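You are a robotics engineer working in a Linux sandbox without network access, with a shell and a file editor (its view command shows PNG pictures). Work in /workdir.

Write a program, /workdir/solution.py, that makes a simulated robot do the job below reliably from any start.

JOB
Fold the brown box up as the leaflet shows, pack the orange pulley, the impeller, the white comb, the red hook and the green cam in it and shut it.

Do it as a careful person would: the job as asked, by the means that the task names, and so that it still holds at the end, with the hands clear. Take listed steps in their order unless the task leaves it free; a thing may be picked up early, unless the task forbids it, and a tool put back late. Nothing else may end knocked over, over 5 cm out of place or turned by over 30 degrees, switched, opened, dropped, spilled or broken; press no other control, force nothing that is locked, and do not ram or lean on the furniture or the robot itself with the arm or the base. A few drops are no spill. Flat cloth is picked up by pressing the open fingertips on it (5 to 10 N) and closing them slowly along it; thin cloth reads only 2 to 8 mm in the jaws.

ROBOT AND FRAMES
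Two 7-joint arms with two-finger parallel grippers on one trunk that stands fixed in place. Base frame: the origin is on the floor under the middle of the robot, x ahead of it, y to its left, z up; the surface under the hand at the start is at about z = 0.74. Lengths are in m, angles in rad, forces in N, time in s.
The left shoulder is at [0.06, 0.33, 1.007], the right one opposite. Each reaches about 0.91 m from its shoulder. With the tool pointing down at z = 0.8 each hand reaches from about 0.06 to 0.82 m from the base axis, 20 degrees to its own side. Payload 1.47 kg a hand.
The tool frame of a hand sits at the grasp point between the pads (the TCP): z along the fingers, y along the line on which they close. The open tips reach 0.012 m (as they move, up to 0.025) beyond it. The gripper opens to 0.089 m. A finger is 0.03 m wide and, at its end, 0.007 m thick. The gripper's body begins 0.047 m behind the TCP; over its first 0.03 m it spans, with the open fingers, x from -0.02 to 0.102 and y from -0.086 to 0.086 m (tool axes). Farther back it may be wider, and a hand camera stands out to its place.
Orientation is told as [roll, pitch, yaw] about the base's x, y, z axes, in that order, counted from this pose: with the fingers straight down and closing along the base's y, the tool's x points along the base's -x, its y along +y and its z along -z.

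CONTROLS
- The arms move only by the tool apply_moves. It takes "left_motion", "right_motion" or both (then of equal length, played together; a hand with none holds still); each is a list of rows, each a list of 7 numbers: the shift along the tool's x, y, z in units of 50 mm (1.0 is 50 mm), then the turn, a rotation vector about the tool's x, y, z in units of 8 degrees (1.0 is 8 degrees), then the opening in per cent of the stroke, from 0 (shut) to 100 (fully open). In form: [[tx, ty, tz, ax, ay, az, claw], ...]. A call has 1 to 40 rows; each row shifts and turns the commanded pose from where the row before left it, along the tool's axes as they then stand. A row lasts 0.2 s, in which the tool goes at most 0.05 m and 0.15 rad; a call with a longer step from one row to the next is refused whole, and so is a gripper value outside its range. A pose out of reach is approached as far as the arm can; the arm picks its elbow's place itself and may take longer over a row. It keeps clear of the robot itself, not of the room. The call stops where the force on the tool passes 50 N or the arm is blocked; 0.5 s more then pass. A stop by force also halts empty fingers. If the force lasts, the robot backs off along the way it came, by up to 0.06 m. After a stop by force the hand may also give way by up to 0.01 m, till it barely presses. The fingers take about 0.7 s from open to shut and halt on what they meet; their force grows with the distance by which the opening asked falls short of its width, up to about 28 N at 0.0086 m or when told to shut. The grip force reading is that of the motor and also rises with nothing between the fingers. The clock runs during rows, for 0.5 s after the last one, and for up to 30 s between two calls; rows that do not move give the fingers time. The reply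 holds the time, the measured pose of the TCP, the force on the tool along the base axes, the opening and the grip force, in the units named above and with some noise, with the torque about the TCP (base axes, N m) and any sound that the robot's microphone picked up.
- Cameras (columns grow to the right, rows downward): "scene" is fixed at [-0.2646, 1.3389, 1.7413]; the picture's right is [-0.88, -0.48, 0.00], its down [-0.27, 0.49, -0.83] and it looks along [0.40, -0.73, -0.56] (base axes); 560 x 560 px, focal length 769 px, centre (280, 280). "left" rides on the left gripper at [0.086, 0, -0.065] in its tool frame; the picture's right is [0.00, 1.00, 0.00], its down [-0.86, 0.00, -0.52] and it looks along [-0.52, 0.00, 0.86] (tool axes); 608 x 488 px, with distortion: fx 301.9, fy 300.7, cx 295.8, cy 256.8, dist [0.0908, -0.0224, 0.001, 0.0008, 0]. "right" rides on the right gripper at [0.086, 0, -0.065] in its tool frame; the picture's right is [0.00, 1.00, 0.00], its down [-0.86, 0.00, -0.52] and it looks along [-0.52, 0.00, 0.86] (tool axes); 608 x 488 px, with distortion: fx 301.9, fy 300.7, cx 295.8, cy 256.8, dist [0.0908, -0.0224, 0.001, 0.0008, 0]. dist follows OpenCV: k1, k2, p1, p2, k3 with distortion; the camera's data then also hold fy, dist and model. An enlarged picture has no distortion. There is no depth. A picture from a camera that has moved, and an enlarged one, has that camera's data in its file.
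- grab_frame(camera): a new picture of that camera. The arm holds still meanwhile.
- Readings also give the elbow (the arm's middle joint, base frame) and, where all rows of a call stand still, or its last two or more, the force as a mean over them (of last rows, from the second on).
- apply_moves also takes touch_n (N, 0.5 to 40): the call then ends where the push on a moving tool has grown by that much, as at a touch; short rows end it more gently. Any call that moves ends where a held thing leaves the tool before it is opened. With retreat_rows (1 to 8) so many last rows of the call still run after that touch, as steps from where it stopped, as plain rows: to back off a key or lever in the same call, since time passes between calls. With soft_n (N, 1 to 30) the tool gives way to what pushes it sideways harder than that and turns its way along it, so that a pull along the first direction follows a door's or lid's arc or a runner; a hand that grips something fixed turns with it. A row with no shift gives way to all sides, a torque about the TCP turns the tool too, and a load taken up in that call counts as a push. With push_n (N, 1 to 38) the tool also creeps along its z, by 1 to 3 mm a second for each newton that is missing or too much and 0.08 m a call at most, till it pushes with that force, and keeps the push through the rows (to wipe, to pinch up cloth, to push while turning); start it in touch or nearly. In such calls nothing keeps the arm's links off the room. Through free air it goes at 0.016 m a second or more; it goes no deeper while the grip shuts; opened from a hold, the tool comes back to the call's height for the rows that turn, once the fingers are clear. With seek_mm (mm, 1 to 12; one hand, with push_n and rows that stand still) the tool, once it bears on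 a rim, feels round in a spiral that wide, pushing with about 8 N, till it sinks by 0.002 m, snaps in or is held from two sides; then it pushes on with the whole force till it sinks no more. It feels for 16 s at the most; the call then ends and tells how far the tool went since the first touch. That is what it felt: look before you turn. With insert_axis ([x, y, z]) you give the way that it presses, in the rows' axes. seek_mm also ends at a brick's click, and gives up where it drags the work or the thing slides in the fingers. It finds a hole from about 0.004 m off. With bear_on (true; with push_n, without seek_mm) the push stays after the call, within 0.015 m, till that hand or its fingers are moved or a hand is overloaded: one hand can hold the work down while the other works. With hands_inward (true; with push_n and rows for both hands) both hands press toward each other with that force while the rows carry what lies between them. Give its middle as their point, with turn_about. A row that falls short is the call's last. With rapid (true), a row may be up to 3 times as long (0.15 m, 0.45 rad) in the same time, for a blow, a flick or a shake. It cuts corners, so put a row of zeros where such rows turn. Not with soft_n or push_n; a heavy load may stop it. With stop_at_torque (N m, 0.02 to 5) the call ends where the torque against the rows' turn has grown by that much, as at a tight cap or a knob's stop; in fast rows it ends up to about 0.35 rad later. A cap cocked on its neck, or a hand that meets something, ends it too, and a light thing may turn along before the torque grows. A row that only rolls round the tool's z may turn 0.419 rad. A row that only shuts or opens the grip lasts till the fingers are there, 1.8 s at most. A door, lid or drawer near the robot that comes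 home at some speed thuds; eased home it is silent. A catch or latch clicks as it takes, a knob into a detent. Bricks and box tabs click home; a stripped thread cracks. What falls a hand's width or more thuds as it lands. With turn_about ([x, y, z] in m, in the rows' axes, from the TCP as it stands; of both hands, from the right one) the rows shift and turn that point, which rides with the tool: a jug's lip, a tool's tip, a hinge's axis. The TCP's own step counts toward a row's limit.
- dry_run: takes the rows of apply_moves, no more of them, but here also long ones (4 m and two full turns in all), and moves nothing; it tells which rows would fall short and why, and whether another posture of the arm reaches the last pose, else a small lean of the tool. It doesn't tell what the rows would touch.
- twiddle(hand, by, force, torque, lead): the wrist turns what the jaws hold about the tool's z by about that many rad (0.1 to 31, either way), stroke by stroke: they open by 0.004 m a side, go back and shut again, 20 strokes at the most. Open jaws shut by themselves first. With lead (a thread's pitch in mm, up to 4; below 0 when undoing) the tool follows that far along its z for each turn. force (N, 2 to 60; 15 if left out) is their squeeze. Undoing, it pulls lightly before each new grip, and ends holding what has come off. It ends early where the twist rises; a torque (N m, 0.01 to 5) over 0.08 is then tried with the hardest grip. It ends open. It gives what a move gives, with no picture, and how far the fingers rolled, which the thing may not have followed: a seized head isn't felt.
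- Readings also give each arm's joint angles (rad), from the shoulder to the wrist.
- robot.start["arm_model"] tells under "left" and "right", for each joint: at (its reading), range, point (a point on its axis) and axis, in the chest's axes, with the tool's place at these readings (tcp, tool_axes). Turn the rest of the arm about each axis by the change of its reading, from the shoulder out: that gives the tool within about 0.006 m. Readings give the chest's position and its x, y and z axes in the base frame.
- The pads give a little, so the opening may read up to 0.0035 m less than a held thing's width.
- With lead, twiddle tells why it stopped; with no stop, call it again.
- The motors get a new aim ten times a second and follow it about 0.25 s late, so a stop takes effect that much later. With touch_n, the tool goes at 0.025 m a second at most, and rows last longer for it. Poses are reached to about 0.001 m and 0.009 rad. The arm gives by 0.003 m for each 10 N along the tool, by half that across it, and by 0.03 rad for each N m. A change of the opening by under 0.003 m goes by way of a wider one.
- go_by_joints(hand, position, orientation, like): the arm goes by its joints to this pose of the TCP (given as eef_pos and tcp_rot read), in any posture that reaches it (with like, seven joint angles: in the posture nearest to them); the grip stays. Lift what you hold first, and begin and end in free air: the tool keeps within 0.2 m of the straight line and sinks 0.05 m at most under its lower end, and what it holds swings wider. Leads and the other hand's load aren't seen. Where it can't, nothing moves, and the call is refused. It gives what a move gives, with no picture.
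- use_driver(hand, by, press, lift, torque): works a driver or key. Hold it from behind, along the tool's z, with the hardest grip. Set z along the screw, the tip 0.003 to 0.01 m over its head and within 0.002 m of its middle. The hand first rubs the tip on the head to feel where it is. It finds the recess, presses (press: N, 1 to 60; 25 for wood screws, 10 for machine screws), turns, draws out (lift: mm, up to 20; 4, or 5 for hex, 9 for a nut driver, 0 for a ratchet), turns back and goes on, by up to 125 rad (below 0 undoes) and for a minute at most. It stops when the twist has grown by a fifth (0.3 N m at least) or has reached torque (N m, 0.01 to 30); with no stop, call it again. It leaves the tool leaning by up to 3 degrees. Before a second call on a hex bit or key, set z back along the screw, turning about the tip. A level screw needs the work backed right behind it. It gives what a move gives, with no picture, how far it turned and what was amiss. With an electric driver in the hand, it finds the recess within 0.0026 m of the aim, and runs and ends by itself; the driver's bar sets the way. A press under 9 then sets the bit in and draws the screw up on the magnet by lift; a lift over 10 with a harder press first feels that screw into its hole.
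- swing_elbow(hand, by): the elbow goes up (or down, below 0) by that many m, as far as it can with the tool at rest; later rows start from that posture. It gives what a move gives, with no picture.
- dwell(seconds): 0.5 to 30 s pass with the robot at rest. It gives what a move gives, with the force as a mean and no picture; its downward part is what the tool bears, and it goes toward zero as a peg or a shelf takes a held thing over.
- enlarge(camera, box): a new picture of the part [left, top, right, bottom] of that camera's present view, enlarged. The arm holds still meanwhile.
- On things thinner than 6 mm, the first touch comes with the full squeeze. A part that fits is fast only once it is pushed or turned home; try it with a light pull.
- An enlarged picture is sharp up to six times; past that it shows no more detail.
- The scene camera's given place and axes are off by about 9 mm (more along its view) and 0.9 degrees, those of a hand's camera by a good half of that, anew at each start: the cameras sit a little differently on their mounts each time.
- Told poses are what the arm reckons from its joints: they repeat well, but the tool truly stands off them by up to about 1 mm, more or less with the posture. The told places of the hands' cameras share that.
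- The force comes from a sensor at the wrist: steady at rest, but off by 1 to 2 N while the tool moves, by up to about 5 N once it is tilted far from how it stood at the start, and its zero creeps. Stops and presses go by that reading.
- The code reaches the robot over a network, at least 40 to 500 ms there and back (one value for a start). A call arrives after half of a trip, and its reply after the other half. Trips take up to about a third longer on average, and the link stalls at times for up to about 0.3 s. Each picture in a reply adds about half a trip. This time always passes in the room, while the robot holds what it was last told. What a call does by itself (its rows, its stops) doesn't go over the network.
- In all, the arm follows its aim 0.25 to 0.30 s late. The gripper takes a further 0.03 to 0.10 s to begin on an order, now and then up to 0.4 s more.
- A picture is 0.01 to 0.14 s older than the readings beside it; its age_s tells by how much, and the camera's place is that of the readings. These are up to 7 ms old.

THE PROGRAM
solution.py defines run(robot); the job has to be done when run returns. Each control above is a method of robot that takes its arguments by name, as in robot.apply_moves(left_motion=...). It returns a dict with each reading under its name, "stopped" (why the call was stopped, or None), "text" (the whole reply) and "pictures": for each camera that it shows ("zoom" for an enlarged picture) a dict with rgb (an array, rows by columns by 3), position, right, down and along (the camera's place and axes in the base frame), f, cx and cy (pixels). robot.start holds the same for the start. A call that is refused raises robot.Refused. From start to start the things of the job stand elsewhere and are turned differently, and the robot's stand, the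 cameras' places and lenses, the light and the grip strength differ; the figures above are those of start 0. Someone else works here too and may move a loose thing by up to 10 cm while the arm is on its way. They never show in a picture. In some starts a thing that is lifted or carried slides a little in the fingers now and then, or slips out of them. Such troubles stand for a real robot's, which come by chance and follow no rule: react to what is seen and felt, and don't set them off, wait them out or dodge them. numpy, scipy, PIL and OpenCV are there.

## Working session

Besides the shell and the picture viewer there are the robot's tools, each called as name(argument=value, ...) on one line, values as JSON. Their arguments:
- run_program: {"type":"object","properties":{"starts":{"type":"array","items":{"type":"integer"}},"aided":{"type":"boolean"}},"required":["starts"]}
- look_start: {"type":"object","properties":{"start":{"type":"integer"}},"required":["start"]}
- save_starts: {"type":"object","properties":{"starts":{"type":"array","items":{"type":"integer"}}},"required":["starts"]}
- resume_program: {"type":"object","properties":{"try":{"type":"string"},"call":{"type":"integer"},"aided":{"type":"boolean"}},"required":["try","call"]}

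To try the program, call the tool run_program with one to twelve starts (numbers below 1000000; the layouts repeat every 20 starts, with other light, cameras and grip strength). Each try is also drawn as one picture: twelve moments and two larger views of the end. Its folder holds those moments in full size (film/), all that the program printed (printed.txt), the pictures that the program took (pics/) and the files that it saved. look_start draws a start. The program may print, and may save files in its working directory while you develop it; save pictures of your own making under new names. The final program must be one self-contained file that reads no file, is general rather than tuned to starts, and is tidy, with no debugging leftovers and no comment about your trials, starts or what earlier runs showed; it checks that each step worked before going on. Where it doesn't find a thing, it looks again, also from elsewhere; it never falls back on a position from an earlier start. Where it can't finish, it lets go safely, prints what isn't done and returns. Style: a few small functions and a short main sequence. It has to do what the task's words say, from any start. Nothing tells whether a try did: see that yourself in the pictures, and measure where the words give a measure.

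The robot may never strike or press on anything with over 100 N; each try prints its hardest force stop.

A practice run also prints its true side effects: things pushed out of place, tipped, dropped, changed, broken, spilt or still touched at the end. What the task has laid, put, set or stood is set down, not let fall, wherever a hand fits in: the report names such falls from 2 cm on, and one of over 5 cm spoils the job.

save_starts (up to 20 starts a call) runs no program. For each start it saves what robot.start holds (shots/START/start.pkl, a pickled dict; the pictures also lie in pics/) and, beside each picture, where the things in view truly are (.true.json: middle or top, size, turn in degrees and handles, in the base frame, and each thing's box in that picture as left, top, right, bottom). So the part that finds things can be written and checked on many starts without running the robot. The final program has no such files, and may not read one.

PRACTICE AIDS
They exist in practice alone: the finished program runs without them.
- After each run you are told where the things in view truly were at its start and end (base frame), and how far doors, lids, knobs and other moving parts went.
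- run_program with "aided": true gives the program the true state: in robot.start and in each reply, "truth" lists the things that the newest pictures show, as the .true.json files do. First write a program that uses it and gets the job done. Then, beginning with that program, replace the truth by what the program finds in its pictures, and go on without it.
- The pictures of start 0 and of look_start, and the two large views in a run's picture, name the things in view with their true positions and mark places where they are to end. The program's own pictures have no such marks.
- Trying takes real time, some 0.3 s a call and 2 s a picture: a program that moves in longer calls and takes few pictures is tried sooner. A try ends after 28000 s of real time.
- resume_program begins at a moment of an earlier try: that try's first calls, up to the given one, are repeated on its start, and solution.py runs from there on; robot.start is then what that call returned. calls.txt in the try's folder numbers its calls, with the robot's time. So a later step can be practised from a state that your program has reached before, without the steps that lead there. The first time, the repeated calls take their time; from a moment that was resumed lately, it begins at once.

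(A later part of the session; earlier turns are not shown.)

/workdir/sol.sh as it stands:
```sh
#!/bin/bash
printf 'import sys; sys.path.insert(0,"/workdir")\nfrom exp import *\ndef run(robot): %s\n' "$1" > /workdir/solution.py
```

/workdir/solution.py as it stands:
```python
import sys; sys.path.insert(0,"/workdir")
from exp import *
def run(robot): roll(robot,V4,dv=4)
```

resume_program(try="076_start213", call=128, aided=true)

```text
start 213: the program ran to its end; ended at 387 s after 18 calls; force stops 0; side effects: order box is still touched; order box roll is still touched; picture: runs/090_start213/film.png
truly, at the start (base frame, m): brown box middle [0.464, 0.165, 0.741], turned 27.0 degrees; orange pulley middle [0.598, -0.103, 0.748], turned 83.0 degrees; brown box inside top [0.463, 0.167, 0.743], turned 27.0 degrees; impeller middle [0.382, -0.068, 0.748], turned 102.0 degrees; white comb middle [0.715, 0.048, 0.748], turned 169.0 degrees; red hook middle [0.512, -0.07, 0.748], turned -165.0 degrees; green cam middle [0.431, -0.175, 0.748], turned 177.0 degrees; yellow plug middle [0.534, -0.276, 0.745], turned -90.0 degrees; yellow plug middle [0.534, -0.324, 0.745], turned -90.0 degrees; red plug middle [0.534, -0.391, 0.745], turned -90.0 degrees; yellow lead middle [0.424, -0.3, 0.743]; brown box left side middle [0.363, 0.113, 0.741], turned to -0.0 degrees (shut 90.0, open 0.0); brown box back wall middle [0.414, 0.261, 0.741], turned to -0.0 degrees (shut 90.0, open 0.0); red plug middle [0.534, -0.439, 0.745], turned -90.0 degrees; brown box front wall middle [0.513, 0.069, 0.741], turned to -0.0 degrees (shut 90.0, open 0.0); brown box left back ear middle [0.314, 0.209, 0.741], turned to 0.0 degrees (shut 90.0, open 0.0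)
truly, at the end (base frame, m): brown box middle [0.461, 0.185, 0.741], turned 2.0 degrees; brown box inside top [0.461, 0.187, 0.743], turned 2.0 degrees; impeller middle [0.382, -0.068, 0.748], turned 102.0 degrees; white comb middle [0.715, 0.048, 0.748], turned 169.0 degrees; green cam middle [0.431, -0.175, 0.748], turned 177.0 degrees; brown box wall top middle [0.464, 0.108, 0.795], turned to 81.5 degrees (shut 90.0, open 0.0); brown box inner wall middle [0.464, 0.111, 0.769], turned to 97.6 degrees (shut 90.0, open 0.0); brown box front wall middle [0.464, 0.104, 0.768], turned to 90.5 degrees (shut 90.0, open 0.0); brown box left back ear middle [0.4, 0.263, 0.769], turned to 86.7 degrees (shut 90.0, open 0.0); brown box back wall middle [0.456, 0.294, 0.742], turned to 0.3 degrees (shut 90.0, open 0.0); brown box right back ear middle [0.515, 0.268, 0.769], turned to 85.6 degrees (shut 90.0, open 0.0); brown box left front ear middle [0.406, 0.105, 0.769], turned to 90.8 degrees (shut 90.0, open 0.0); brown box right front ear middle [0.522, 0.11, 0.769], turned to 90.8 degrees (shut 90.0, open 0.0); brown box left side middle [0.374, 0.182, 0.768], turned to 88.8 degrees (shut 90.0, open 0.0); brown box right side middle [0.548, 0.189, 0.768], turned to 88.8 degrees (shut 90.0, open 0.0); brown box lid middle [0.452, 0.397, 0.742], turned to -0.3 degrees (shut 90.0, open 0.0)
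truly, parts that move: brown box left side turns from 90 (shut) to 0 (open) degrees: -0 at the start, -0 to 90.2 on the way, 88.8 at the end; brown box back wall turns from 90 (shut) to 0 (open) degrees: -0 at the start, -0 to 0.3 on the way, 0.3 at the end; brown box front wall turns from 90 (shut) to 0 (open) degrees: -0 at the start, -0 to 91.7 on the way, 90.5 at the end; brown box left back ear turns from 90 (shut) to 0 (open) degrees: 0 at the start, 0 to 86.7 on the way, 86.7 at the end; brown box right back ear turns from 90 (shut) to 0 (open) degrees: 85.6 at the start, 85.6 to 85.6 on the way, 85.6 at the end; brown box inner wall turns from 90 (shut) to 0 (open) degrees: 1.4 at the start, 1.4 to 108.3 on the way, 97.6 at the end; brown box right side turns from 90 (shut) to 0 (open) degrees: 82.5 at the start, 81.6 to 90.1 on the way, 88.8 at the end; brown box wall top turns from 90 (shut) to 0 (open) degrees: 11.1 at the start, 11.1 to 97.5 on the way, 81.5 at the end
 (0.2 -89.1 73.2) (-0 -1 -0) w50 fw90 iw4 lfe90 ls81 wt15 
(-24, 84) (1.0 -76.6 67.1) (0 -2 2) w51 fw92 iw10 lfe100 ls81 wt25 
(-26, 68) (0.5 -70.0 57.6) (0 0 6) w44 fw92 iw12 lfe100 ls81 wt43 
(-22, 58) (0.7 -72.3 53.5) (-1 2 10) w42 fw90 iw16 lfe98 ls82 wt53 
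(-8, 52) (0.6 -83.9 49.7) (-1 4 11) w40 fw83 iw16 lfe88 ls84 wt66 
(-26, 64) (0.8 -73.8 51.7) (-0 -2 3) w44 fw91 iw9 lfe98 ls84 wt57 
(-21, 52) (1.0 -73.9 46.7) (-0 2 7) w40 fw89 iw14 lfe96 ls86 wt73 
(-21, 41) (1.0 -71.4 39.9) (-0 -0 9) w30 fw89 iw17 lfe91 ls90 wt98 
(-26, 28) (0.0 -66.6 27.2) (1 2 5) w30 fw89 iw42 lfe91 ls90 wt97 
(-33, 12) (-0.7 -65.0 11.9) (-0 3 1) w36 fw89 iw53 lfe90 ls90 wt97 
(-24, 6) (-0.1 -68.9 9.9) (-2 3 5) w30 fw89 iw63 lfe90 ls90 wt97 
(-16, 7) (-0.2 -71.1 10.3) (1 6 4) w22 fw89 iw88 lfe90 ls89 wt80 
(-9, 8) (-0.2 -73.7 10.3) (1 8 2) w14 fw90 iw104 lfe90 ls88 wt70 
 (-0.1 -75.8 10.3) (-1 5 5) w9 fw90 iw108 lfe90 ls88 wt72 
 (0.6 -78.3 74.6) (-0 1 0) w30 fw90 iw102 lfe90 ls89 wt77 
 (0.6 -73.1 56.1) (-5 -3 14) w0 fw90 iw98 lfe91 ls89 wt81 CLICKCLICK
```

```bash
cd /workdir && ./sol.sh "roll(robot,V4,dv=4)"
```

```text
(no output)
```

resume_program(try="076_start213", call=128, aided=true)

```text
start 213: the program ran to its end; ended at 388 s after 19 calls; force stops 0; side effects: order box is still touched; order box roll is still touched; picture: runs/091_start213/film.png
truly, at the start (base frame, m): brown box middle [0.464, 0.165, 0.741], turned 27.0 degrees; orange pulley middle [0.598, -0.103, 0.748], turned 83.0 degrees; brown box inside top [0.463, 0.167, 0.743], turned 27.0 degrees; impeller middle [0.382, -0.068, 0.748], turned 102.0 degrees; white comb middle [0.715, 0.048, 0.748], turned 169.0 degrees; red hook middle [0.512, -0.07, 0.748], turned -165.0 degrees; green cam middle [0.431, -0.175, 0.748], turned 177.0 degrees; yellow plug middle [0.534, -0.276, 0.745], turned -90.0 degrees; yellow plug middle [0.534, -0.324, 0.745], turned -90.0 degrees; red plug middle [0.534, -0.391, 0.745], turned -90.0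 degrees; yellow lead middle [0.424, -0.3, 0.743]; brown box left side middle [0.363, 0.113, 0.741], turned to -0.0 degrees (shut 90.0, open 0.0); brown box back wall middle [0.414, 0.261, 0.741], turned to -0.0 degrees (shut 90.0, open 0.0); red plug middle [0.534, -0.439, 0.745], turned -90.0 degrees; brown box front wall middle [0.513, 0.069, 0.741], turned to -0.0 degrees (shut 90.0, open 0.0); brown box left back ear middle [0.314, 0.209, 0.741], turned to 0.0 degrees (shut 90.0, open 0.0)
truly, at the end (base frame, m): brown box middle [0.461, 0.188, 0.741], turned 3.0 degrees; brown box inside top [0.461, 0.19, 0.743], turned 3.0 degrees; impeller middle [0.382, -0.068, 0.748], turned 102.0 degrees; white comb middle [0.715, 0.048, 0.748], turned 169.0 degrees; green cam middle [0.431, -0.175, 0.748], turned 177.0 degrees; brown box wall top middle [0.465, 0.111, 0.795], turned to 81.5 degrees (shut 90.0, open 0.0); brown box inner wall middle [0.465, 0.114, 0.769], turned to 97.7 degrees (shut 90.0, open 0.0); brown box front wall middle [0.465, 0.107, 0.768], turned to 90.5 degrees (shut 90.0, open 0.0); brown box left back ear middle [0.4, 0.265, 0.769], turned to 86.6 degrees (shut 90.0, open 0.0); brown box back wall middle [0.456, 0.297, 0.741], turned to 0.0 degrees (shut 90.0, open 0.0); brown box right back ear middle [0.515, 0.272, 0.769], turned to 85.5 degrees (shut 90.0, open 0.0); brown box left front ear middle [0.407, 0.108, 0.769], turned to 90.8 degrees (shut 90.0, open 0.0); brown box right front ear middle [0.523, 0.113, 0.769], turned to 90.8 degrees (shut 90.0, open 0.0); brown box left side middle [0.374, 0.184, 0.768], turned to 88.8 degrees (shut 90.0, open 0.0); brown box right side middle [0.548, 0.193, 0.768], turned to 88.8 degrees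 (shut 90.0, open 0.0); brown box lid middle [0.451, 0.399, 0.742], turned to -0.0 degrees (shut 90.0, open 0.0)
truly, parts that move: brown box left side turns from 90 (shut) to 0 (open) degrees: -0 at the start, -0 to 90.1 on the way, 88.8 at the end; brown box back wall turns from 90 (shut) to 0 (open) degrees: -0 at the start, -0 to 0.3 on the way, 0 at the end; brown box front wall turns from 90 (shut) to 0 (open) degrees: -0 at the start, -0 to 92.4 on the way, 90.5 at the end; brown box left back ear turns from 90 (shut) to 0 (open) degrees: 0 at the start, 0 to 86.7 on the way, 86.6 at the end; brown box right back ear turns from 90 (shut) to 0 (open) degrees: 85.6 at the start, 85.5 to 85.6 on the way, 85.5 at the end; brown box inner wall turns from 90 (shut) to 0 (open) degrees: 1.4 at the start, 1.4 to 107.1 on the way, 97.7 at the end; brown box right side turns from 90 (shut) to 0 (open) degrees: 82.5 at the start, 81.6 to 90.1 on the way, 88.8 at the end; brown box wall top turns from 90 (shut) to 0 (open) degrees: 11.1 at the start, 11.1 to 97.7 on the way, 81.5 at the end
 (0.6 -90.1 73.5) (-0 -2 -0) w50 fw91 iw5 lfe92 ls81 wt17 
(-24, 84) (1.1 -77.2 66.7) (-0 -3 2) w51 fw92 iw11 lfe104 ls81 wt28 
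(-26, 68) (1.0 -70.8 57.3) (1 0 5) w44 fw92 iw12 lfe100 ls81 wt49 
(-22, 58) (1.2 -73.3 52.8) (-0 2 8) w42 fw89 iw16 lfe99 ls82 wt59 
(-8, 52) (1.2 -85.7 48.4) (-0 2 10) w39 fw79 iw16 lfe89 ls85 wt75 
(-26, 64) (1.2 -74.3 51.2) (1 -2 3) w44 fw91 iw10 lfe97 ls85 wt62 
(-21, 52) (1.3 -75.1 45.6) (2 1 5) w40 fw87 iw14 lfe93 ls87 wt78 
(-21, 41) (1.3 -71.7 38.5) (1 -1 9) w31 fw89 iw16 lfe91 ls90 wt97 
(-26, 28) (2.1 -70.7 28.6) (0 -4 10) w31 fw89 iw37 lfe90 ls90 wt98 
(-33, 12) (0.2 -67.3 11.6) (1 0 2) w36 fw90 iw50 lfe90 ls90 wt97 
(-24, 6) (1.0 -71.8 8.8) (-2 -5 8) w31 fw90 iw63 lfe90 ls90 wt95 
(-16, 7) (1.4 -73.7 9.3) (0 -1 6) w22 fw90 iw88 lfe92 ls90 wt78 
(-9, 8) (1.4 -76.6 9.4) (1 -0 5) w15 fw89 iw102 lfe90 ls88 wt72 
 (1.4 -78.9 9.1) (2 -1 4) w9 fw90 iw107 lfe90 ls88 wt73 
 (0.3 -78.1 73.9) (0 1 0) w30 fw90 iw102 lfe90 ls89 wt77 
 (0.2 -72.7 55.9) (-5 -4 14) w0 fw90 iw98 lfe91 ls89 wt81 CLICKCLICK
```

```bash
cd /workdir && ls && cat steps.py && cat exp.py | head -120
```

```text
__pycache__
build.py
core.py
dev.py
dev_solution.py
doc.txt
exp.py
final.py
geo.py
kin.py
lg.sh
mont.py
old
pics
recon.py
rect.py
runs
shots
sol.sh
solution.py
start0
steps.py
t1.py
t2.py
t3.py
t4.py
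t5.py
t6.py
t7.py
t8.py
top.py
tp.py
tv.py
tv2.py
tv3.py
vision.py
from vision import *
from contextlib import suppress


def park(arms, left=90, right=None, middle=0):
    """Takes the hands up and apart to either side of this v, and turns them to these yaws."""
    arms.move(**{hand: [arms.rise(hand, 200, 0)] for hand in HANDS})
    for hand, yaw, v in zip(HANDS, (left, right), (250, -200)):
        axes = arms.frame.T @ arms.aim[hand].axes if yaw is None else grip(yaw)
        arms.fly(hand, arms.at((0, middle + v, 220), axes))


def let_go(arms):
    """Sets down what a hand still carries, loosens the fingers and lifts both hands off the work."""
    for hand in HANDS:
        with suppress(Snag):
            if arms.carrying and arms.width(hand) > 12:
                arms.touch(hand, arms.by(hand, -arms.tip(hand)[2] * Z, pace=5), 5)
    arms.carrying = False
    for hand, aside in zip(HANDS, (60, -60)):
        width = min(arms.width(hand) + 10, 88) * (arms.width(hand) > 3)
        way = [((0, 0, 2), 1), ((0, 0, 90), 10), ((0, aside, 120), 20)]
        with suppress(Snag):
            arms.move(**{hand: [arms.by(hand, shift, width, pace) for shift, pace in way]})


def look(arms, box, expected=None, middle=0, yaw=90, lean=18, camera=(0, 0, 320)):
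    """Looks at the box, measures where it is and the creases that should have moved, and gives the view."""
    park(arms, yaw, middle=middle)
    for shift in ((0, 0, 0), (30, 40, 80), (-30, -40, 80)):
        arms.move(left=[arms.at(middle * V + camera + shift, grip(yaw, 0, lean), offset=CAMERA)])
        view = box.view("left")
        if box.track(view, expected or {}):
            return view
    raise Snag("the box isn't seen as it should be")


def survey(arms, box):
    """Views the blank with each camera from two sides, which also tells how the cameras sit on the hands."""
    def view_from(hand, x, y, z, axes):
        arms.fly(hand, arms.at(arms.to_box((x, y, TABLE + z + height)), arms.frame.T @ axes))
        return box.view(hand)

    for height in (0, 40, -30):
        arms.move(**{hand: [arms.rise(hand, 260, 0)] for hand in HANDS})
        views = [view_from("right", 400, -170, 300, grip(0, 15)), view_from("left", 400, 190, 300, grip(0, 15)),
                 view_from("left", 440, 200, 250, grip(180, -10)), view_from("left", 400, 450, 280, grip(90)),
                 view_from("right", 400, 0, 300, grip(0, 15, -10)), view_from("right", 440, 50, 250, grip(180, -10, -10))]
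        pose = search([views[1], views[4]], {}, vec(440, 120, 0), (176, 176, 51))
        if box.believe(*fit(views, {}, pose, mounts=list(box.mounts.values()))):
            box.table = table_edges(views[1], views[0], box.corners())
            for view in views:
                box.note_parts(view)
            return


def surveyed(arms, box):
    return box.table is not None


def work_spot(box, ys, liked, zones):
    """A pose for the box with table all round its sides and no part in these zones (u, v, half sizes)."""
    def worth(y):
        gaps = [np.linalg.norm(np.maximum(abs(spot[1:3] - (x + u, y + v)) - half, 0))
                for spot in box.parts.values() for u, v, *half in zones]
        return min(gaps + [32]) - 0.02 * abs(y - liked)

    x = max(box.table[0] + 163, 375)
    return vec(x, max(ys, key=worth), 0)


def bring(arms, box, goal, drag):
    for _ in range(5):
        if np.all(abs(box.pose - goal) < (8, 12, 4.5)):
            return
        attempt(arms, lambda: drag(arms, box, goal))
        box.pose = goal
        look(arms, box)
    raise Snag("the box doesn't slide into place")


def drag_blank(arms, box, goal):
    """Drags the blank under a finger of each hand: slowly and firmly, or the fingers would slip on it."""
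    spots = {"left": (215 * V, grip(180, 0, 10)), "right": (-165 * V, grip(180, 0, -10))}
    park(arms, 180, 180)
    ways, holds = {hand: [] for hand in HANDS}, {}
    for hand, (spot, axes) in spots.items():
        hold_down(arms, hand, spot, arms.easy(hand, spot, axes), newtons=22)
        holds[hand] = arms.to_box(arms.aim[hand].tcp), arms.frame.T @ arms.aim[hand].axes
    for pose in np.linspace(box.pose, goal + 0.08 * (goal - box.pose), 5)[1:]:
        arms.set_frame(*pose)
        for hand, (tcp, axes) in holds.items():
            ways[hand].append(Stop(arms.to_base(tcp), arms.frame @ axes, 0, 1.6))
    arms.move(**ways)
    arms.move(**{hand: [arms.by(hand, 25 * Z, pace=6)] for hand in HANDS})


def drag_tray(arms, box, goal):
    wall, axes = vec(0, -78, 30), grip(180)
    park(arms, right=180)
    arms.move(right=[arms.at(wall + 60 * Z, axes, 40), arms.at(wall, axes, 40, 15), arms.at(wall, axes)])
    arms.set_frame(*goal)
    arms.move(right=[arms.at(wall, axes, 0, 15), arms.at(wall, axes, 40), arms.at(wall + 70 * Z, axes, 40)])


def square_blank(arms, box):
    zones = [(0, -97, 87, 97), (0, 0, 140, 138), (0, -212, 35, 20), (0, 0, 178, 20)]
    bring(arms, box, work_spot(box, range(170, 241, 5), 180, zones), drag_blank)


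def hold_down(arms, hand, point, axes, width=0, brace=(0, 0, 0), newtons=25):
    force = newtons * Z + brace
    arms.move(**{hand: [arms.at(point + 85 * Z, axes, width), arms.at(point + 14 * Z, axes, width, 15)]})
    arms.settle(hand)
    card = point + 3 * Z
    arms.move(1, **{hand: [arms.at(card, axes, width, 4), arms.at(card - 0.8 * arms.give(hand, force), axes, width, 4)]})
    arms.bear(hand, force)


def let_up(arms, hand):
    tip, axes, width = arms.tip(hand), arms.frame.T @ arms.aim[hand].axes, arms.aim[hand].width
    width += 8 * (width > 0)
    arms.move(**{hand: [arms.by(hand, 4 * Z, width), arms.at(tip + 3 * Z, axes, width, 5),
                        arms.at(tip + 90 * Z, axes, width)]})


def press_edge(arms, hand, hinge, out, length, axes, newtons, width=0):
    """Sets a hand's lower finger on the table and presses it against a panel's edge. Gives a maker of way points."""
    nose, slack = (-15 * np.sign(axes[:, 0] @ out), -(width / 2 + 4) * np.sign(round(axes[2, 1], 3)), 0), 0

    def at(distance, z, pace=40, load=0, lift=0, axes=axes):
        point = hinge + (distance + slack) * out + z * Z - arms.give(hand, load * out + lift * Z)
        return arms.at(point, axes, width, pace, nose)

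    arms.move(**{hand: [at(length + 7, 85), at(length + 7, 6, 15)]})
    arms.settle(hand)
    arms.move(1, **{hand: [at(length + 7, -0.7, 3), at(length, -0.7, 3), at(length, -0.7, 2.5, newtons)]})
    if arms.force(hand) @ out > 2:
        arms.bear(hand, newtons * out + 2 * Z)
        slack = np.clip((arms.tip(hand, nose) - hinge) @ out - length, -5, 5)
    return at


def fold_panel(arms, hand, hinge, out, length, axes, angle):
    """Raises a flat panel a little by its edge, gets under it and holds it bent far over, as card springs back."""
    at, lever = press_edge(arms, hand, hinge, out, length, axes, 13), 0.8 * length
    way = [at(length * c, length * s, 4, 13) for c, s in map(polar, (8, 16, 24, 32))]
    way += [at(length + 8, length * 0.53, 8), at(length + 8, 1, 15), at(length, 1, 5, 10)]
    way += [at(length * c, length * s - 10, 6, 10) for c, s in map(polar, range(20, 56, 7))]
    way += [at(lever * c + 1.5 * s, lever * s - 1.5 * c, 10, 6) for c, s in map(polar, np.linspace(70, angle - 20, 5))]
    c, s = polar(angle)
    arms.move(22, **{hand: way + [at(lever * c, lever * s + 3, 4, 10 * s, -10 * c)]})
    arms.move(**{hand: [at(-15, 50, 15), at(10, 90, 20)]})


def fold_edgewise(arms, s, middle, half_width, length, axes, angle):
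    """Folds the panel on the near (-1) or far (1) edge of the base or the lid, which the other hand holds down."""
    hand, holder = HANDS[::s]
    park(arms, 180, 0, 0.9 * middle)
    hold_down(arms, holder, middle * V - 45 * s * U, grip(90 - 90 * s, 0, -25 * s), brace=-4 * s * U)
    fold_panel(arms, hand, middle * V + half_width * s * U, s * U, length, turn("z", 90 + 90 * s) @ axes, angle)
    let_up(arms, holder)


def fold_side(arms, box, s):
    square_blank(arms, box)
    fold_edgewise(arms, s, 0, 86.5, 53, grip(0, 0, -15), 147)


def side_stands(arms, box, s):
    look(arms, box, {("side", s): 85, ("ear", s, -1): -12, ("ear", s, 1): -12})
    return box.folds["side", s] > 72


def sweep_ear(arms, hand, s, e, axes):
    """Sweeps an ear round with one finger and pinches it against its side to crease it."""
    def at(du, dv, z=20, width=0, pace=15):
        point, finger = vec(s * (86.5 + du), e * (78.5 + dv), z), (0, -np.sign(s * axes[0, 1]) * (width / 2 + 4), 0)
        return arms.at(point, arms.easy(hand, point + s * width / 2 * U, axes), width, pace, finger)

    arms.move(12, **{hand: [at(48, 35, 90, pace=40), at(48, 35), at(48, 35), at(18, 58), at(0, 61), at(-23, 55),
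                            at(-40, 38), at(-42, 34, 20, 76, 1.2), at(-46, 15, 20, 76), at(-42, -10, 20, 76),
                            at(-24, -25, 20, 26, 3)]})
    arms.move(**{hand: [at(-88, -25, 20, 84, 8), at(-66, -25, 20, 84, 6), at(-66, -25, 90, 84, 30)]})


def fold_ears(arms, box, e):
    """Folds in the two ears at the front (-1) or the back (1)."""
    hand, holder = HANDS[::e]
    park(arms, 270, 90)
    hold_down(arms, holder, (-70 if e > 0 else 45) * V, grip(180 - 90 * e, 0, -10 * e), 50)
    for s in (-1, 1):
        if box.folds["ear", s, e] < 50:
            sweep_ear(arms, hand, s, e, grip(180 + 90 * e, 0, 8 * e))
    let_up(arms, holder)


def ears_in(arms, box, e):
    look(arms, box, {name: 85 for s in (-1, 1) for name in (("side", s), ("ear", s, e))})
    return min(box.folds["ear", s, e] for s in (-1, 1)) > 50


def raise_front(arms):
    """One finger lifts the inner wall's edge by friction, so that the other gets below it and pushes the wall up."""
    at, below = press_edge(arms, "right", vec(-25, -81.5, 0), -V, 110, grip(86, -1), 11, 44), grip(94, 18)
    arms.move(right=[at(109.5, 9, 3, 11, axes=grip(86, 8)), at(108.5, 18, 3, 10, axes=grip(86, 18))])
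    arc = [(111, 18, 9), (106, 36, 5), (99, 50, 3), (91, 61, 3), (81, 72, 3), (66, 84, 3), (50, 94, 3), (33, 101, 3),
           (15, 104, 3), (-3, 102, 3)]
    arms.move(10, right=[at(distance, z, 6, load, axes=below) for distance, z, load in arc])
    arms.move(right=[at(40, 102, 15, axes=below), at(115, 85, 20)])


def roll_front(arms):
    """One finger backs the front wall while the other rolls the inner wall over the ears and down."""
    def jaws(outer, inner, pace=6):
        a, b = (vec(0, -81.5 - distance, z) for distance, z in (outer, inner))
        lean = np.degrees(np.arctan2(b[2] - a[2], b[1] - a[1]))
        return arms.at((a + b) / 2, grip(180, 0, -lean), np.linalg.norm(b - a), pace)

    arms.move(right=[jaws((138, 45), (103, 80), 20), jaws((123, 37), (88, 72), 10)])
    arms.settle("right")
    arms.move(right=[jaws((88, 43), (53, 78)), jaws((53, 53), (18, 88)), jaws((25, 56), (-10, 91))])
    for outer, inner in [((13, 49), (-24, 84)), ((7, 40), (-27, 68)), ((5, 35), (-24, 57)), ((4, 30), (-21, 50)),
                         ((3, 27), (-21, 40)), ((2.5, 20), (-26, 28)), ((2.5, 12), (-33, 12)), ((3, 9), (-24, 6)),
                         ((2, 8), (-16, 7)), ((1.5, 8), (-9, 8))]:
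        arms.move(1, right=[jaws(outer, inner)])
        if arms.force("right")[2] > 32:
            raise Snag("the inner wall jams")
    arms.move(2, right=[arms.at((0, -78, 9), grip(180), 0, 4)])
    arms.move(right=[arms.at((0, -78, z), grip(180), 30, pace) for z, pace in ((12, 4), (16, 4), (75, 40))])


def fold_front(arms, box):
    """Raises and rolls the front wall, then presses on its top till the tabs click into their slots."""
    rolled = box.folds.get("front", 0) > 84
    park(arms, 270, 180 if rolled else 90)
    hold_down(arms, "left", 45 * V, grip(270, 0, 10), 50)
    if not rolled:
        arms.clicks = 0
        raise_front(arms)
        roll_front(arms)
    for u in (0, -45, 45):
        if arms.clicks < 2:
            arms.move(right=[arms.at((u, -74, 80), grip(180), 0, 8)])
            arms.touch("right", arms.at((u, -74, 48), grip(180), 0, 3), 18)
            arms.move(right=[arms.at((u, -74, 80), grip(180))])
    let_up(arms, "left")


def front_locked(arms, box):
    walls = {name: 89 for s in (-1, 1) for name in (("side", s), ("ear", s, -1))}
    look(arms, box, {"front": 90, "rim": 82, "inner": 98, **walls})
    if box.folds["front"] > 84:
        box.folds.update(rim=82, inner=98)
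        return arms.clicks >= 2
    return False


def fold_back(arms, box):
    """Draws the lid onto the table, then creases the back wall by pinning it and tipping the tray up."""
    if box.folds.get("base", 0) < 5:
        last = int(min(130, box.table[1] - 360))
        zones = [(0, 0, 90, 85), (0, -102, 20, 20), (0, 227, 165, 20)]
        bring(arms, box, work_spot(box, range(last, min(last, 20) - 1, -5), 50, zones), drag_tray)
    park(arms, 180, 90)
    hold_down(arms, "left", vec(-8, 108, 0), grip(180, 0, 35), brace=4 * V)
    at = press_edge(arms, "right", 81.5 * V, -V, 164.5, grip(90), 9)

    def arc(angles, load, radius=164.5):
        return [at(radius * c - 6 * s, radius * s + 6 * c, 10, load * c, load * s) for c, s in map(polar, angles)]

    arms.move(15, right=arc(range(0, 91, 9), 9))
    arms.move(right=arc((80, 70, 60), 6) + arc([50], 0, 170) + arc([45], 0, 200))
    let_up(arms, "left")


def back_creased(arms, box):
    look(arms, box, {"base": 38, "back": 38}, 120)
    return box.folds["back"] > 25


def fold_wing(arms, box, s):
    fold_edgewise(arms, s, 227, 82, 44.5, turn("z", 35) @ grip(0, 0, -20), 155)


def wing_stands(arms, box, s):
    look(arms, box, {("wing", s): 95}, 200)
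    return box.folds["wing", s] > 84


def fold_flap(arms, box):
    """Folds the flap only part way, so that its spring will hold it against the front wall."""
    park(arms, 270, 0, 200)
    hold_down(arms, "right", 190 * V, grip(0, 0, -25), brace=-4 * V)
    fold_panel(arms, "left", 288 * V, V, 44, grip(270), 103)
    let_up(arms, "right")


def flap_stands(arms, box):
    look(arms, box, {"flap": 62}, 230)
    return box.folds["flap"] > 48


def lower_tray(arms, box):
    park(arms, 180, 90, 150)
    arc = [vec(0, 81.5 - 160 * c + 56 * s, 1.5 + 160 * s + 56 * c) for c, s in map(polar, range(60, -1, -10))]
    arms.move(right=[arms.at(point, grip(90), 0, 15) for point in arc])


def tray_level(arms, box):
    look(arms, box, {"base": 0, "back": box.folds["back"]}, 40)
    return box.folds["base"] < 6


def span(hand, point):
    return np.linalg.norm(point[:2] - SHOULDER[hand][:2])


def grip_room(box, name, yaw, tray):
    """The least gap that the fingers and the camera keep to other parts and to the box, if that lies at tray."""
    spot, ahead, across = box.parts[name][1:3], vec(*polar(yaw)), vec(*polar(yaw + 90))
    fingers = vec(*[spot + a * ahead + side * (PARTS[name].width / 2 + out) * across
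                    for out in (12, 23, 34) for side in (-1, 1) for a in (-16, 16)])
    u, v = (fingers - tray).T
    camera = spot - 102 * ahead - tray
    gaps = [*abs(np.maximum(abs(u) - 86.5, -78 - v)) - 4, max(abs(camera[0]) - 115, 70 - camera[1])]
    gaps += [np.linalg.norm(fingers[:4] - other[1:3], axis=1).min() - 22 for key, other in box.parts.items() if key != name]
    return min(gaps)


def plan_grip(arms, box, name):
    """The hand, the place of its tips, its axes, and how far the tray should first slide to make room."""
    part, spot = PARTS[name], box.parts[name][1:3]
    hand = "left" if span("right", spot) > max(675, span("left", spot)) else "right"
    liked = np.degrees(np.arctan2(*(spot - SHOULDER[hand][:2])[::-1])) + (-35 if hand == "right" else 35)
    yaws = range(0, 360, 10) if part.width == part.length else box.parts[name][3] + vec(90, 270)
    slides = [slide for slide in range(-120, 151, 30) if not slide or not box.holds(spot)
              and 0 < box.pose[1] + slide < 220 and span(hand, box.pose + (40, 30 + slide, 0)) < 700]

    def worth(plan):
        room = grip_room(box, name, plan[0], box.pose[:2] + (0, plan[1]))
        return min(room, 5) + 0.1 * min(room, 20) + 2 * polar(plan[0] - liked)[0] - 0.3 * abs(plan[1]) ** 0.5

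    yaw, slide = max(((yaw, slide) for yaw in yaws for slide in slides), key=worth)
    point = arms.to_box((*spot, TABLE + 3 * box.holds(spot)))
    axes = arms.easy(hand, point, arms.frame.T @ grip(yaw))
    return hand, point + (3 + 15 * abs(axes[2, 0]) + part.width / 2 * abs(axes[2, 1])) * Z, axes, slide


def seek_part(arms, box, name):
    """Looks over the table from one place after another till the part is seen."""
    park(arms)
    for x, y, yaw in ((420, -170, -10), (560, -120, -10), (350, -200, -90), (520, 0, -10), (480, -200, -180)):
        arms.fly("right", arms.at(arms.to_box((x, y, TABLE + 270)), arms.frame.T @ grip(yaw)))
        if name in box.note_parts(box.view("right")):
            return
    if name not in box.note_parts(look(arms, box, middle=100, camera=(0, 0, 420))):
        raise Snag(f"the {name} isn't found")


def hover(arms, box, name):
    """Brings a hand over the part, till the part is seen to lie where it was thought to. Gives the grip."""
    for _ in range(6):
        if name not in box.parts:
            seek_part(arms, box, name)
        hand, point, axes, slide = plan_grip(arms, box, name)
        if slide:
            bring(arms, box, vec(box.pose[0], box.pose[1] + slide, 0), drag_tray)
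            continue
        park(arms, 0 if hand == "left" else 90, middle=-60 if hand == "left" else 50)
        arms.move(**{hand: [arms.by(hand, width=88)]})
        arms.fly(hand, arms.at(point + 120 * Z, axes, 88))
        thought = box.parts.pop(name)
        if name in box.note_parts(box.view(hand)) and np.linalg.norm(box.parts[name][1:3] - thought[1:3]) < 10:
            plan = plan_grip(arms, box, name)
            if plan[0] == hand and not plan[3]:
                return plan[:3]
    raise Snag(f"the {name} can't be got at")


def pick(arms, box, name):
    hand, point, axes = hover(arms, box, name)
    width = PARTS[name].width
    arms.fly(hand, arms.at(point + 120 * Z, axes, 88))
    arms.move(**{hand: [arms.at(point + 60 * Z, axes, width + 18), arms.at(point + 25 * Z, axes, width + 18, 12)]})
    if arms.touch(hand, arms.at(point, axes, width + 18, 5), 6) and arms.tip(hand)[2] > point[2] + 5:
        raise Snag(f"the fingers don't get round the {name}")
    arms.move(2, **{hand: [arms.at(point, axes, width)._replace(width=0)]})
    arms.carrying = True
    if not 12 < arms.width(hand) < width + 12:
        raise Snag(f"the {name} isn't gripped")
    arms.move(**{hand: [arms.by(hand, 120 * Z, pace=20)]})
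    return hand


def set_down(arms, hand, name):
    berth, width = vec(*PARTS[name].berth, 0), arms.width(hand)
    axes = arms.easy(hand, berth, grip(0 if arms.aim[hand].axes[0, 0] < 0 else 180))

    def at(z, pace):
        return arms.at(berth + z * Z, axes, width, pace)._replace(width=0)

    arms.fly(hand, at(125, 0))
    arms.move(**{hand: [at(70, 20), at(30, 8)]})
    arms.touch(hand, at(1, 5), 5)
    if arms.tip(hand)[2] > 24 or arms.width(hand) < 12:
        raise Snag(f"the {name} doesn't get down into the box")
    arms.carrying = False
    arms.move(1, **{hand: [arms.by(hand, width=arms.width(hand) + 9)]})
    arms.move(**{hand: [arms.by(hand, 25 * Z, pace=10), arms.by(hand, 100 * Z)]})


def pack(arms, box):
    for name in PARTS:
        if name not in box.packed:
            attempt(arms, lambda: set_down(arms, pick(arms, box, name), name))
            all_packed(arms, box)


def all_packed(arms, box):
    box.note_contents(look(arms, box, {"back": box.folds["back"]}, 20))
    return len(box.packed) == len(PARTS)


def shut_lid(arms, box):
    """The left hand spans back wall and lid and rolls them shut. The right backs the box and tucks the flap in."""
    def spanning(distance, z, lean, pace=10):
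        return arms.at((0, 81.5 + distance, z), grip(180, 0, lean), 60, pace, (0, -30, 0))

    def face(v, z, lean=0, pace=10):
        return arms.at((0, v, z), grip(90, 0, lean), 0, pace, (-15, 0, 0))

    park(arms, 180, 90, 60)
    arms.move(left=[spanning(250, 150, 45, 40), spanning(250, 38, 72, 20)],
              right=[face(-110, 110, -25, 40), face(-100, 40, -25, 15)])
    arms.move(left=[spanning(60, 35, 72, 20), spanning(36, 35, 72), spanning(18, 42, 72), spanning(-1, 45, 72)],
              right=[face(-83, 40, -25)] * 4)
    arms.move(left=[spanning(-1, 45, 29, 6)])
    arms.move(right=[face(-115, 45, -25), face(-115, 60), face(-72, 60, 0, 4)])
    arms.move(left=[spanning(-1, 45, 15, 3)])
    arms.move(right=[face(-112, 62), face(-112, 42, -20), face(-83, 42, -20, 6)])
    arms.move(10, left=[spanning(-1, 45, 6, 3), spanning(-1, 45, -4, 2)])
    arms.move(left=[arms.by("left", (0, 5, 6), 68, 3), arms.by("left", (0, 30, 120), 68, 8)])
    arms.move(right=[face(-105, 45, -20), face(-105, 150, -20)])


def lid_shut(arms, box):
    look(arms, box, {"back": 90, "lid": 92, "flap": 88}, yaw=270, lean=25, camera=(0, 250, 270))
    return box.folds["back"] + box.folds["lid"] > 176


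STEPS = [
    ("find the flat box", survey, surveyed),
    ("fold up the near side", fold_side, side_stands, -1),
    ("fold up the far side", fold_side, side_stands, 1),
    ("fold in the back ears", fold_ears, ears_in, 1),
    ("fold in the front ears", fold_ears, ears_in, -1),
    ("fold and lock the front wall", fold_front, front_locked),
    ("fold the back wall", fold_back, back_creased),
    ("fold the near wing", fold_wing, wing_stands, -1),
    ("fold the far wing", fold_wing, wing_stands, 1),
    ("fold the lid's flap", fold_flap, flap_stands),
    ("set the tray level", lower_tray, tray_level),
    ("pack the five parts", pack, all_packed),
    ("shut the lid", shut_lid, lid_shut)]


def attempt(arms, action):
    """Runs an action and gives its result. If it hits a snag, says so and lets go."""
    try:
        return action()
    except (Snag, arms.robot.Refused) as trouble:
        print("Snag:", trouble)
        let_go(arms)


def achieve(arms, box, action, check, *args):
    for _ in range(6):
        attempt(arms, lambda: action(arms, box, *args))
        if check(arms, box, *args):
            return True
    return False


def run(robot):
    arms = Arms(robot)
    box = Box(arms)
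    for number, (_, *step) in enumerate(STEPS):
        if not attempt(arms, lambda: achieve(arms, box, *step)):
            print("Not done:", "; ".join(job for job, *_ in STEPS[number:]))
            return
    print("The box is folded, packed and shut.")
from dev import *
NEW=[((13, 49), (-24, 84)), ((7, 42), (-20, 70)), ((5, 39), (-16, 60)), ((4, 35), (-15, 52)), ((3, 30), (-16, 45)),
     ((3, 27), (-21, 40)), ((2.5, 20), (-26, 28)), ((2.5, 12), (-33, 12)), ((3, 9), (-24, 6)), ((2, 8), (-16, 7)), ((1.5, 8), (-9, 8))]
def roll(robot,way=NEW,dv=0,dz=0,src='076_start213',full=True):
    arms,box=setup(robot,src,5); arms.joints=False
    arms.origin=arms.to_base((0,dv,dz))
    def show(tag=''):
        arms.robot.truth={t['name']:t for t in arms.reply.get('truth',[])}
        print(tag,f(arms.tip('right'),1),f(arms.force('right')),'w%.0f'%arms.width('right'),' '.join(w for w in arms.truth().split() if w[:2] in('fw','iw','wt','lf','ls')),'CLICK'*arms.clicks)
    def jaws(outer, inner, pace=6):
        a, b = (vec(0, -81.5 - distance, z) for distance, z in (outer, inner))
        lean = np.degrees(np.arctan2(b[2] - a[2], b[1] - a[1]))
        return arms.at((a + b) / 2, grip(180, 0, -lean), np.linalg.norm(b - a), pace)
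    arms.move(right=[jaws((138, 45), (103, 80), 20), jaws((123, 37), (88, 72), 10)])
    arms.settle("right")
    arms.move(right=[jaws((88, 43), (53, 78)), jaws((53, 53), (18, 88)), jaws((25, 56), (-10, 91))]); show()
    for outer,inner in way:
        arms.move(1, right=[jaws(outer, inner)]); show(inner)
        if not full and inner[1]<30: arms.robot.grab_frame(camera='right')
    if not full: return
    arms.move(2, right=[arms.at((0, -78, 9), grip(180), 0, 4)]); show()
    arms.move(right=[arms.at((0, -78, z), grip(180), 30, pace) for z, pace in ((12, 4), (16, 4), (75, 40))]); show()
    arms.move(right=[arms.at((0, -74, 80), grip(180), 0, 8)])
    arms.touch("right", arms.at((0, -74, 48), grip(180), 0, 3), 18); show()
TAIL=[((3, 27), (-21, 40)), ((2.5, 20), (-26, 28)), ((2.5, 12), (-33, 12)), ((3, 9), (-24, 6)), ((2, 8), (-16, 7)), ((1.5, 8), (-9, 8))]
OLD=[((13, 49), (-24, 84)), ((7, 40), (-27, 68)), ((5, 35), (-24, 57)), ((4, 30), (-21, 50))]+TAIL
WIG=[((13, 49), (-24, 84)), ((7, 40), (-27, 68)), ((18, 38), (-14, 62)), ((26, 34), (-4, 57)), ((16, 32), (-14, 54)), ((7, 30), (-21, 50))]+TAIL
V1=[((13, 49), (-24, 84)), ((7, 40), (-27, 68)), ((9, 35), (-24, 57)), ((14, 30), (-18, 50)), ((7, 27), (-19, 42))]+TAIL
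V2=[((13, 49), (-24, 84)), ((7, 40), (-27, 68)), ((10, 35), (-24, 58)), ((22, 31), (-10, 52)), ((12, 29), (-16, 48)), ((6, 27), (-19, 42))]+TAIL
V3=[((13, 49), (-24, 84)), ((7, 40), (-26, 68)), ((12, 35), (-22, 58)), ((22, 31), (-9, 52)), ((10, 30), (-17, 52)), ((4, 28), (-21, 46))]+TAIL[1:]
V4=[((13, 49), (-24, 84)), ((7, 40), (-26, 68)), ((12, 35), (-22, 58)), ((23, 31), (-8, 52)), ((9, 37), (-26, 64)), ((11, 31), (-21, 52)), ((5, 27), (-21, 41))]+TAIL[1:]
```

```bash
cd /workdir && cat doc.txt && cat core.py && cat build.py
```

```text
"""Folds the mailer box in the leaflet's order, packs the five parts in it and shuts it.

Lengths are in mm and angles in degrees. The box's frame lies on the table under the middle of the base panel,
with v toward the lid, u across it (away from the robot) and z up.
"""
import re
import numpy as np
from collections import namedtuple
from scipy.spatial.transform import Rotation

DOWN = np.diag([-1.0, 1.0, -1.0])
STROKE = 88.9
HANDS = ("left", "right")
SHOULDER = {"left": (60, 330, 1007), "right": (60, -330, 1007)}
JOINT_GIVE = np.array([0.6, 1.1, 1.6, 0.7, 0, 0.65, 0])
U, V, Z = np.eye(3)
Stop = namedtuple("Stop", "tcp axes width pace")


def vec(*a):
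    return np.array(a, float)


def turn(axis, degrees):
    return Rotation.from_euler(axis, degrees, degrees=True).as_matrix()


def polar(degrees):
    return np.cos(np.radians(degrees)), np.sin(np.radians(degrees))


def grip(yaw=0, lean_u=0, lean_v=0):
    """Tool axes: fingers down, turned by yaw, the wrist then leant toward +u and +v."""
    return turn("x", -lean_v) @ turn("y", lean_u) @ turn("z", yaw) @ DOWN


def finger_reach(width):
    """How far the finger tips stand beyond the TCP at this opening."""
    return np.sqrt(55 ** 2 - (width / 2 - 9) ** 2) - 30.04


class Snag(Exception):
    """A step didn't go as it should."""


class Arms:
    """Both hands, moved by way points that are given in mm in the frame of the box."""

    def __init__(self, robot):
        self.robot, self.reply, self.model = robot, robot.start, robot.start["arm_model"]
        self.origin, self.frame = vec(0, 0, 740), np.eye(3)
        self.carrying, self.clicks = False, 0
        self.aim, self.zero = {}, {h: np.zeros(3) for h in HANDS}
        for hand in HANDS:
            self.aim[hand] = Stop(*self.pose(hand), self.width(hand), 0)

    def set_frame(self, x, y, yaw):
        self.origin[:2], self.frame = (x, y), turn("z", yaw)

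    def to_base(self, point):
        return self.origin + np.asarray(point, float) @ self.frame.T

    def to_box(self, point):
        return (np.asarray(point, float) - self.origin) @ self.frame

    def pose(self, hand):
        axes = Rotation.from_euler("xyz", self.reply[hand + "_tcp_rot"]).as_matrix() @ DOWN
        return 1000 * np.array(self.reply[hand + "_eef_pos"]), axes

    def width(self, hand):
        return 1000 * self.reply[hand + "_width"]

    def tip(self, hand, offset=(0, 0, 0)):
        tcp, axes = self.pose(hand)
        return self.to_box(tcp + axes @ (vec(0, 0, finger_reach(self.width(hand))) + offset))

    def force(self, hand):
        reading = self.reply.get(hand + "_mean force", self.reply[hand + "_wrist_force"])
        return (np.array(reading) - self.zero[hand]) @ self.frame

    def settle(self, hand):
        """With the hand in free air: take its pose as its aim and its force reading as zero."""
        self.zero[hand] = self.zero[hand] + self.frame @ self.force(hand)
        self.aim[hand] = self.aim[hand]._replace(tcp=self.pose(hand)[0])

    def resync(self, hand):
        self.aim[hand] = Stop(*self.pose(hand), self.aim[hand].width, 0)

    def at(self, point, axes, width=0, pace=40, offset=(0, 0, 0)):
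        """Way point that puts the middle of the tips, or a point offset from it, at this point."""
        axes = self.frame @ axes
        return Stop(self.to_base(point) - axes @ (vec(0, 0, finger_reach(width)) + offset), axes, width, pace)

    def easy(self, hand, point, axes):
        """The tool axes, leant as far as needed to keep the wrist well within the arm's reach."""
        arm = np.asarray(point) - 271 * axes[:, 2] - self.to_box(SHOULDER[hand])
        span = np.linalg.norm(arm)
        tilt = (np.clip(span, 300, 670) - span) / 271
        return Rotation.from_rotvec(tilt * np.cross(Z, arm) / span).as_matrix() @ axes

    def by(self, hand, shift=(0, 0, 0), width=None, pace=40):
        """Way point at this shift from the hand's present aim."""
        aim = self.aim[hand]
        return Stop(aim.tcp + self.frame @ shift, aim.axes, aim.width if width is None else width, pace)

    def touch(self, hand, stop, newtons):
        """Moves a hand toward a way point and tells whether it met something on the way."""
        try:
            self.move(options={"touch_n": newtons}, **{hand: [stop]})
        except Snag:
            if "as was asked" in (self.reply["stopped"] or ""):
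                return True
            raise
        return False

    def move(self, hold=0, options=None, **ways):
        """Runs the hands' way points together. Card that slides off the fingers is no reason to stop."""
        steps = self.interpolate(ways, hold)
        while any(steps.values()):
            rows = {hand + "_motion": [row(a, b) for a, b in zip([self.aim[hand]] + stops, stops[:40])]
                    for hand, stops in steps.items()}
            self.reply = self.robot.apply_moves(**rows, **(options or {}))
            self.clicks += self.reply["text"].count("click")
            stopped = self.reply["stopped"] or ""
            if "left the tool" in stopped and not self.carrying:
                steps = self.take_up(steps, int(re.search(r"row (\d+)", stopped + " row 40").group(1)))
                continue
            self.aim.update({hand: stops[:40][-1] for hand, stops in steps.items()})
            if stopped or "out of reach" in self.reply["text"]:
                for hand in HANDS if stopped else ways:
                    self.resync(hand)
                raise Snag("a move was cut short")
            steps = {hand: stops[40:] for hand, stops in steps.items()}

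    def take_up(self, steps, number):
        """The steps that are left after a stop in this row, for both hands, as a stop slackens both."""
        left = {hand: stops[min(number, len(stops)) - 1:] for hand, stops in steps.items()}
        count = len(next(iter(left.values())))
        ways = {hand: [stop._replace(pace=50) for stop in left.get(hand, [self.aim[hand]] * count)] for hand in HANDS}
        for hand in HANDS:
            self.resync(hand)
            ways[hand].insert(0, ways[hand][0]._replace(pace=4))
        return self.interpolate(ways, 0)

    def interpolate(self, ways, hold):
        steps = {hand: [self.aim[hand]] for hand in ways}
        for stops in zip(*ways.values()):
            legs = [(steps[h][-1], s, Rotation.from_matrix(steps[h][-1].axes.T @ s.axes).as_rotvec())
                    for h, s in zip(ways, stops)]
            count = max(rows_needed(*leg) for leg in legs)
            for hand, (a, b, spin) in zip(ways, legs):
                steps[hand] += [Stop(a.tcp + t * (b.tcp - a.tcp), a.axes @ Rotation.from_rotvec(t * spin).as_matrix(),
                                     a.width + t * (b.width - a.width), 0) for t in np.arange(1, count + 1) / count]
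        return {hand: stops[1:] + stops[-1:] * hold for hand, stops in steps.items()}

    def give(self, hand, force):
        """How far the arm, as it now stands, yields when the work pushes on the tool with this force."""
        model = self.model[hand]
        rotation, shift, joints = np.eye(3), np.zeros(3), []
        bends = np.array(self.reply[hand + "_joint angles"]) - model["at"]
        for point, axis, bend in zip(np.array(model["point"]), np.array(model["axis"]), bends):
            joints.append((rotation @ point + shift, rotation @ axis))
            spin = Rotation.from_rotvec(axis * bend).as_matrix()
            rotation, shift = rotation @ spin, shift + rotation @ (point - spin @ point)
        tcp = rotation @ model["tcp"] + shift
        levers = np.array([np.cross(axis, tcp - point) for point, axis in joints]) @ self.frame
        return 0.2 * force + (JOINT_GIVE * (levers @ force)) @ levers

    def bear(self, hand, force):
        """Shifts the aim of a hand that is in touch until the work pushes back with this force."""
        for _ in range(2):
            miss = self.force(hand) - force
            if np.linalg.norm(miss) < 4:
                break
            self.move(1, **{hand: [self.by(hand, self.give(hand, miss), pace=4)]})

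    def fly(self, hand, stop):
        """Takes a hand through free air to a way point, with the elbow upright and the wrist unwound."""
        side, arm, ahead = 1 if hand == "left" else -1, stop.tcp - SHOULDER[hand], -stop.axes[:, 0]
        bearing, yaw = np.degrees(np.arctan2([arm[1], ahead[1]], [arm[0], ahead[0]]))
        like = np.radians([-side * bearing, 15, 0, 110, 0, 90, side * (yaw - bearing) % 360 - 180])
        self.reply = self.robot.go_by_joints(hand=hand, position=(stop.tcp / 1000).tolist(), like=like.tolist(),
                                             orientation=Rotation.from_matrix(stop.axes @ DOWN).as_euler("xyz").tolist())
        self.resync(hand)
        if self.reply["stopped"]:
            raise Snag("a move was cut short")

    def rise(self, hand, height, width=None):
        return self.by(hand, max(0, height - self.tip(hand)[2]) * Z, width)


def rows_needed(a, b, spin):
    return int(np.ceil(max(np.linalg.norm(b.tcp - a.tcp) / b.pace, np.linalg.norm(spin) / 0.14, 1) - 1e-6))


def row(a, b):
    spin = Rotation.from_matrix(a.axes.T @ b.axes).as_rotvec(degrees=True)
    return [*(a.axes.T @ (b.tcp - a.tcp) / 50).tolist(), *(spin / 8).tolist(), float(np.clip(100 * b.width / STROKE, 0, 100))]
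"""builds final.py from core, vision, steps"""
import re
heads,bodies=[],[]
for n in ('core','vision','steps'):
    lines=open(f'/workdir/{n}.py').read().split('\n'); i=0
    while lines[i].startswith(('import ','from ')):
        if not lines[i].endswith('import *'): heads.append(lines[i])
        i+=1
    bodies.append('\n'.join(lines[i:]).strip('\n'))
std=[h for h in heads if h.split()[1] in('re','collections','contextlib','itertools')]; oth=[h for h in heads if h not in std]
key=lambda h:(h.startswith('from'),h)
doc=open('/workdir/doc.txt').read()
open('/workdir/final.py','w').write(doc+'\n'.join(sorted(std,key=key))+'\n\n'+'\n'.join(sorted(oth,key=key))+'\n\n'+'\n\n\n'.join(bodies)+'\n')
```

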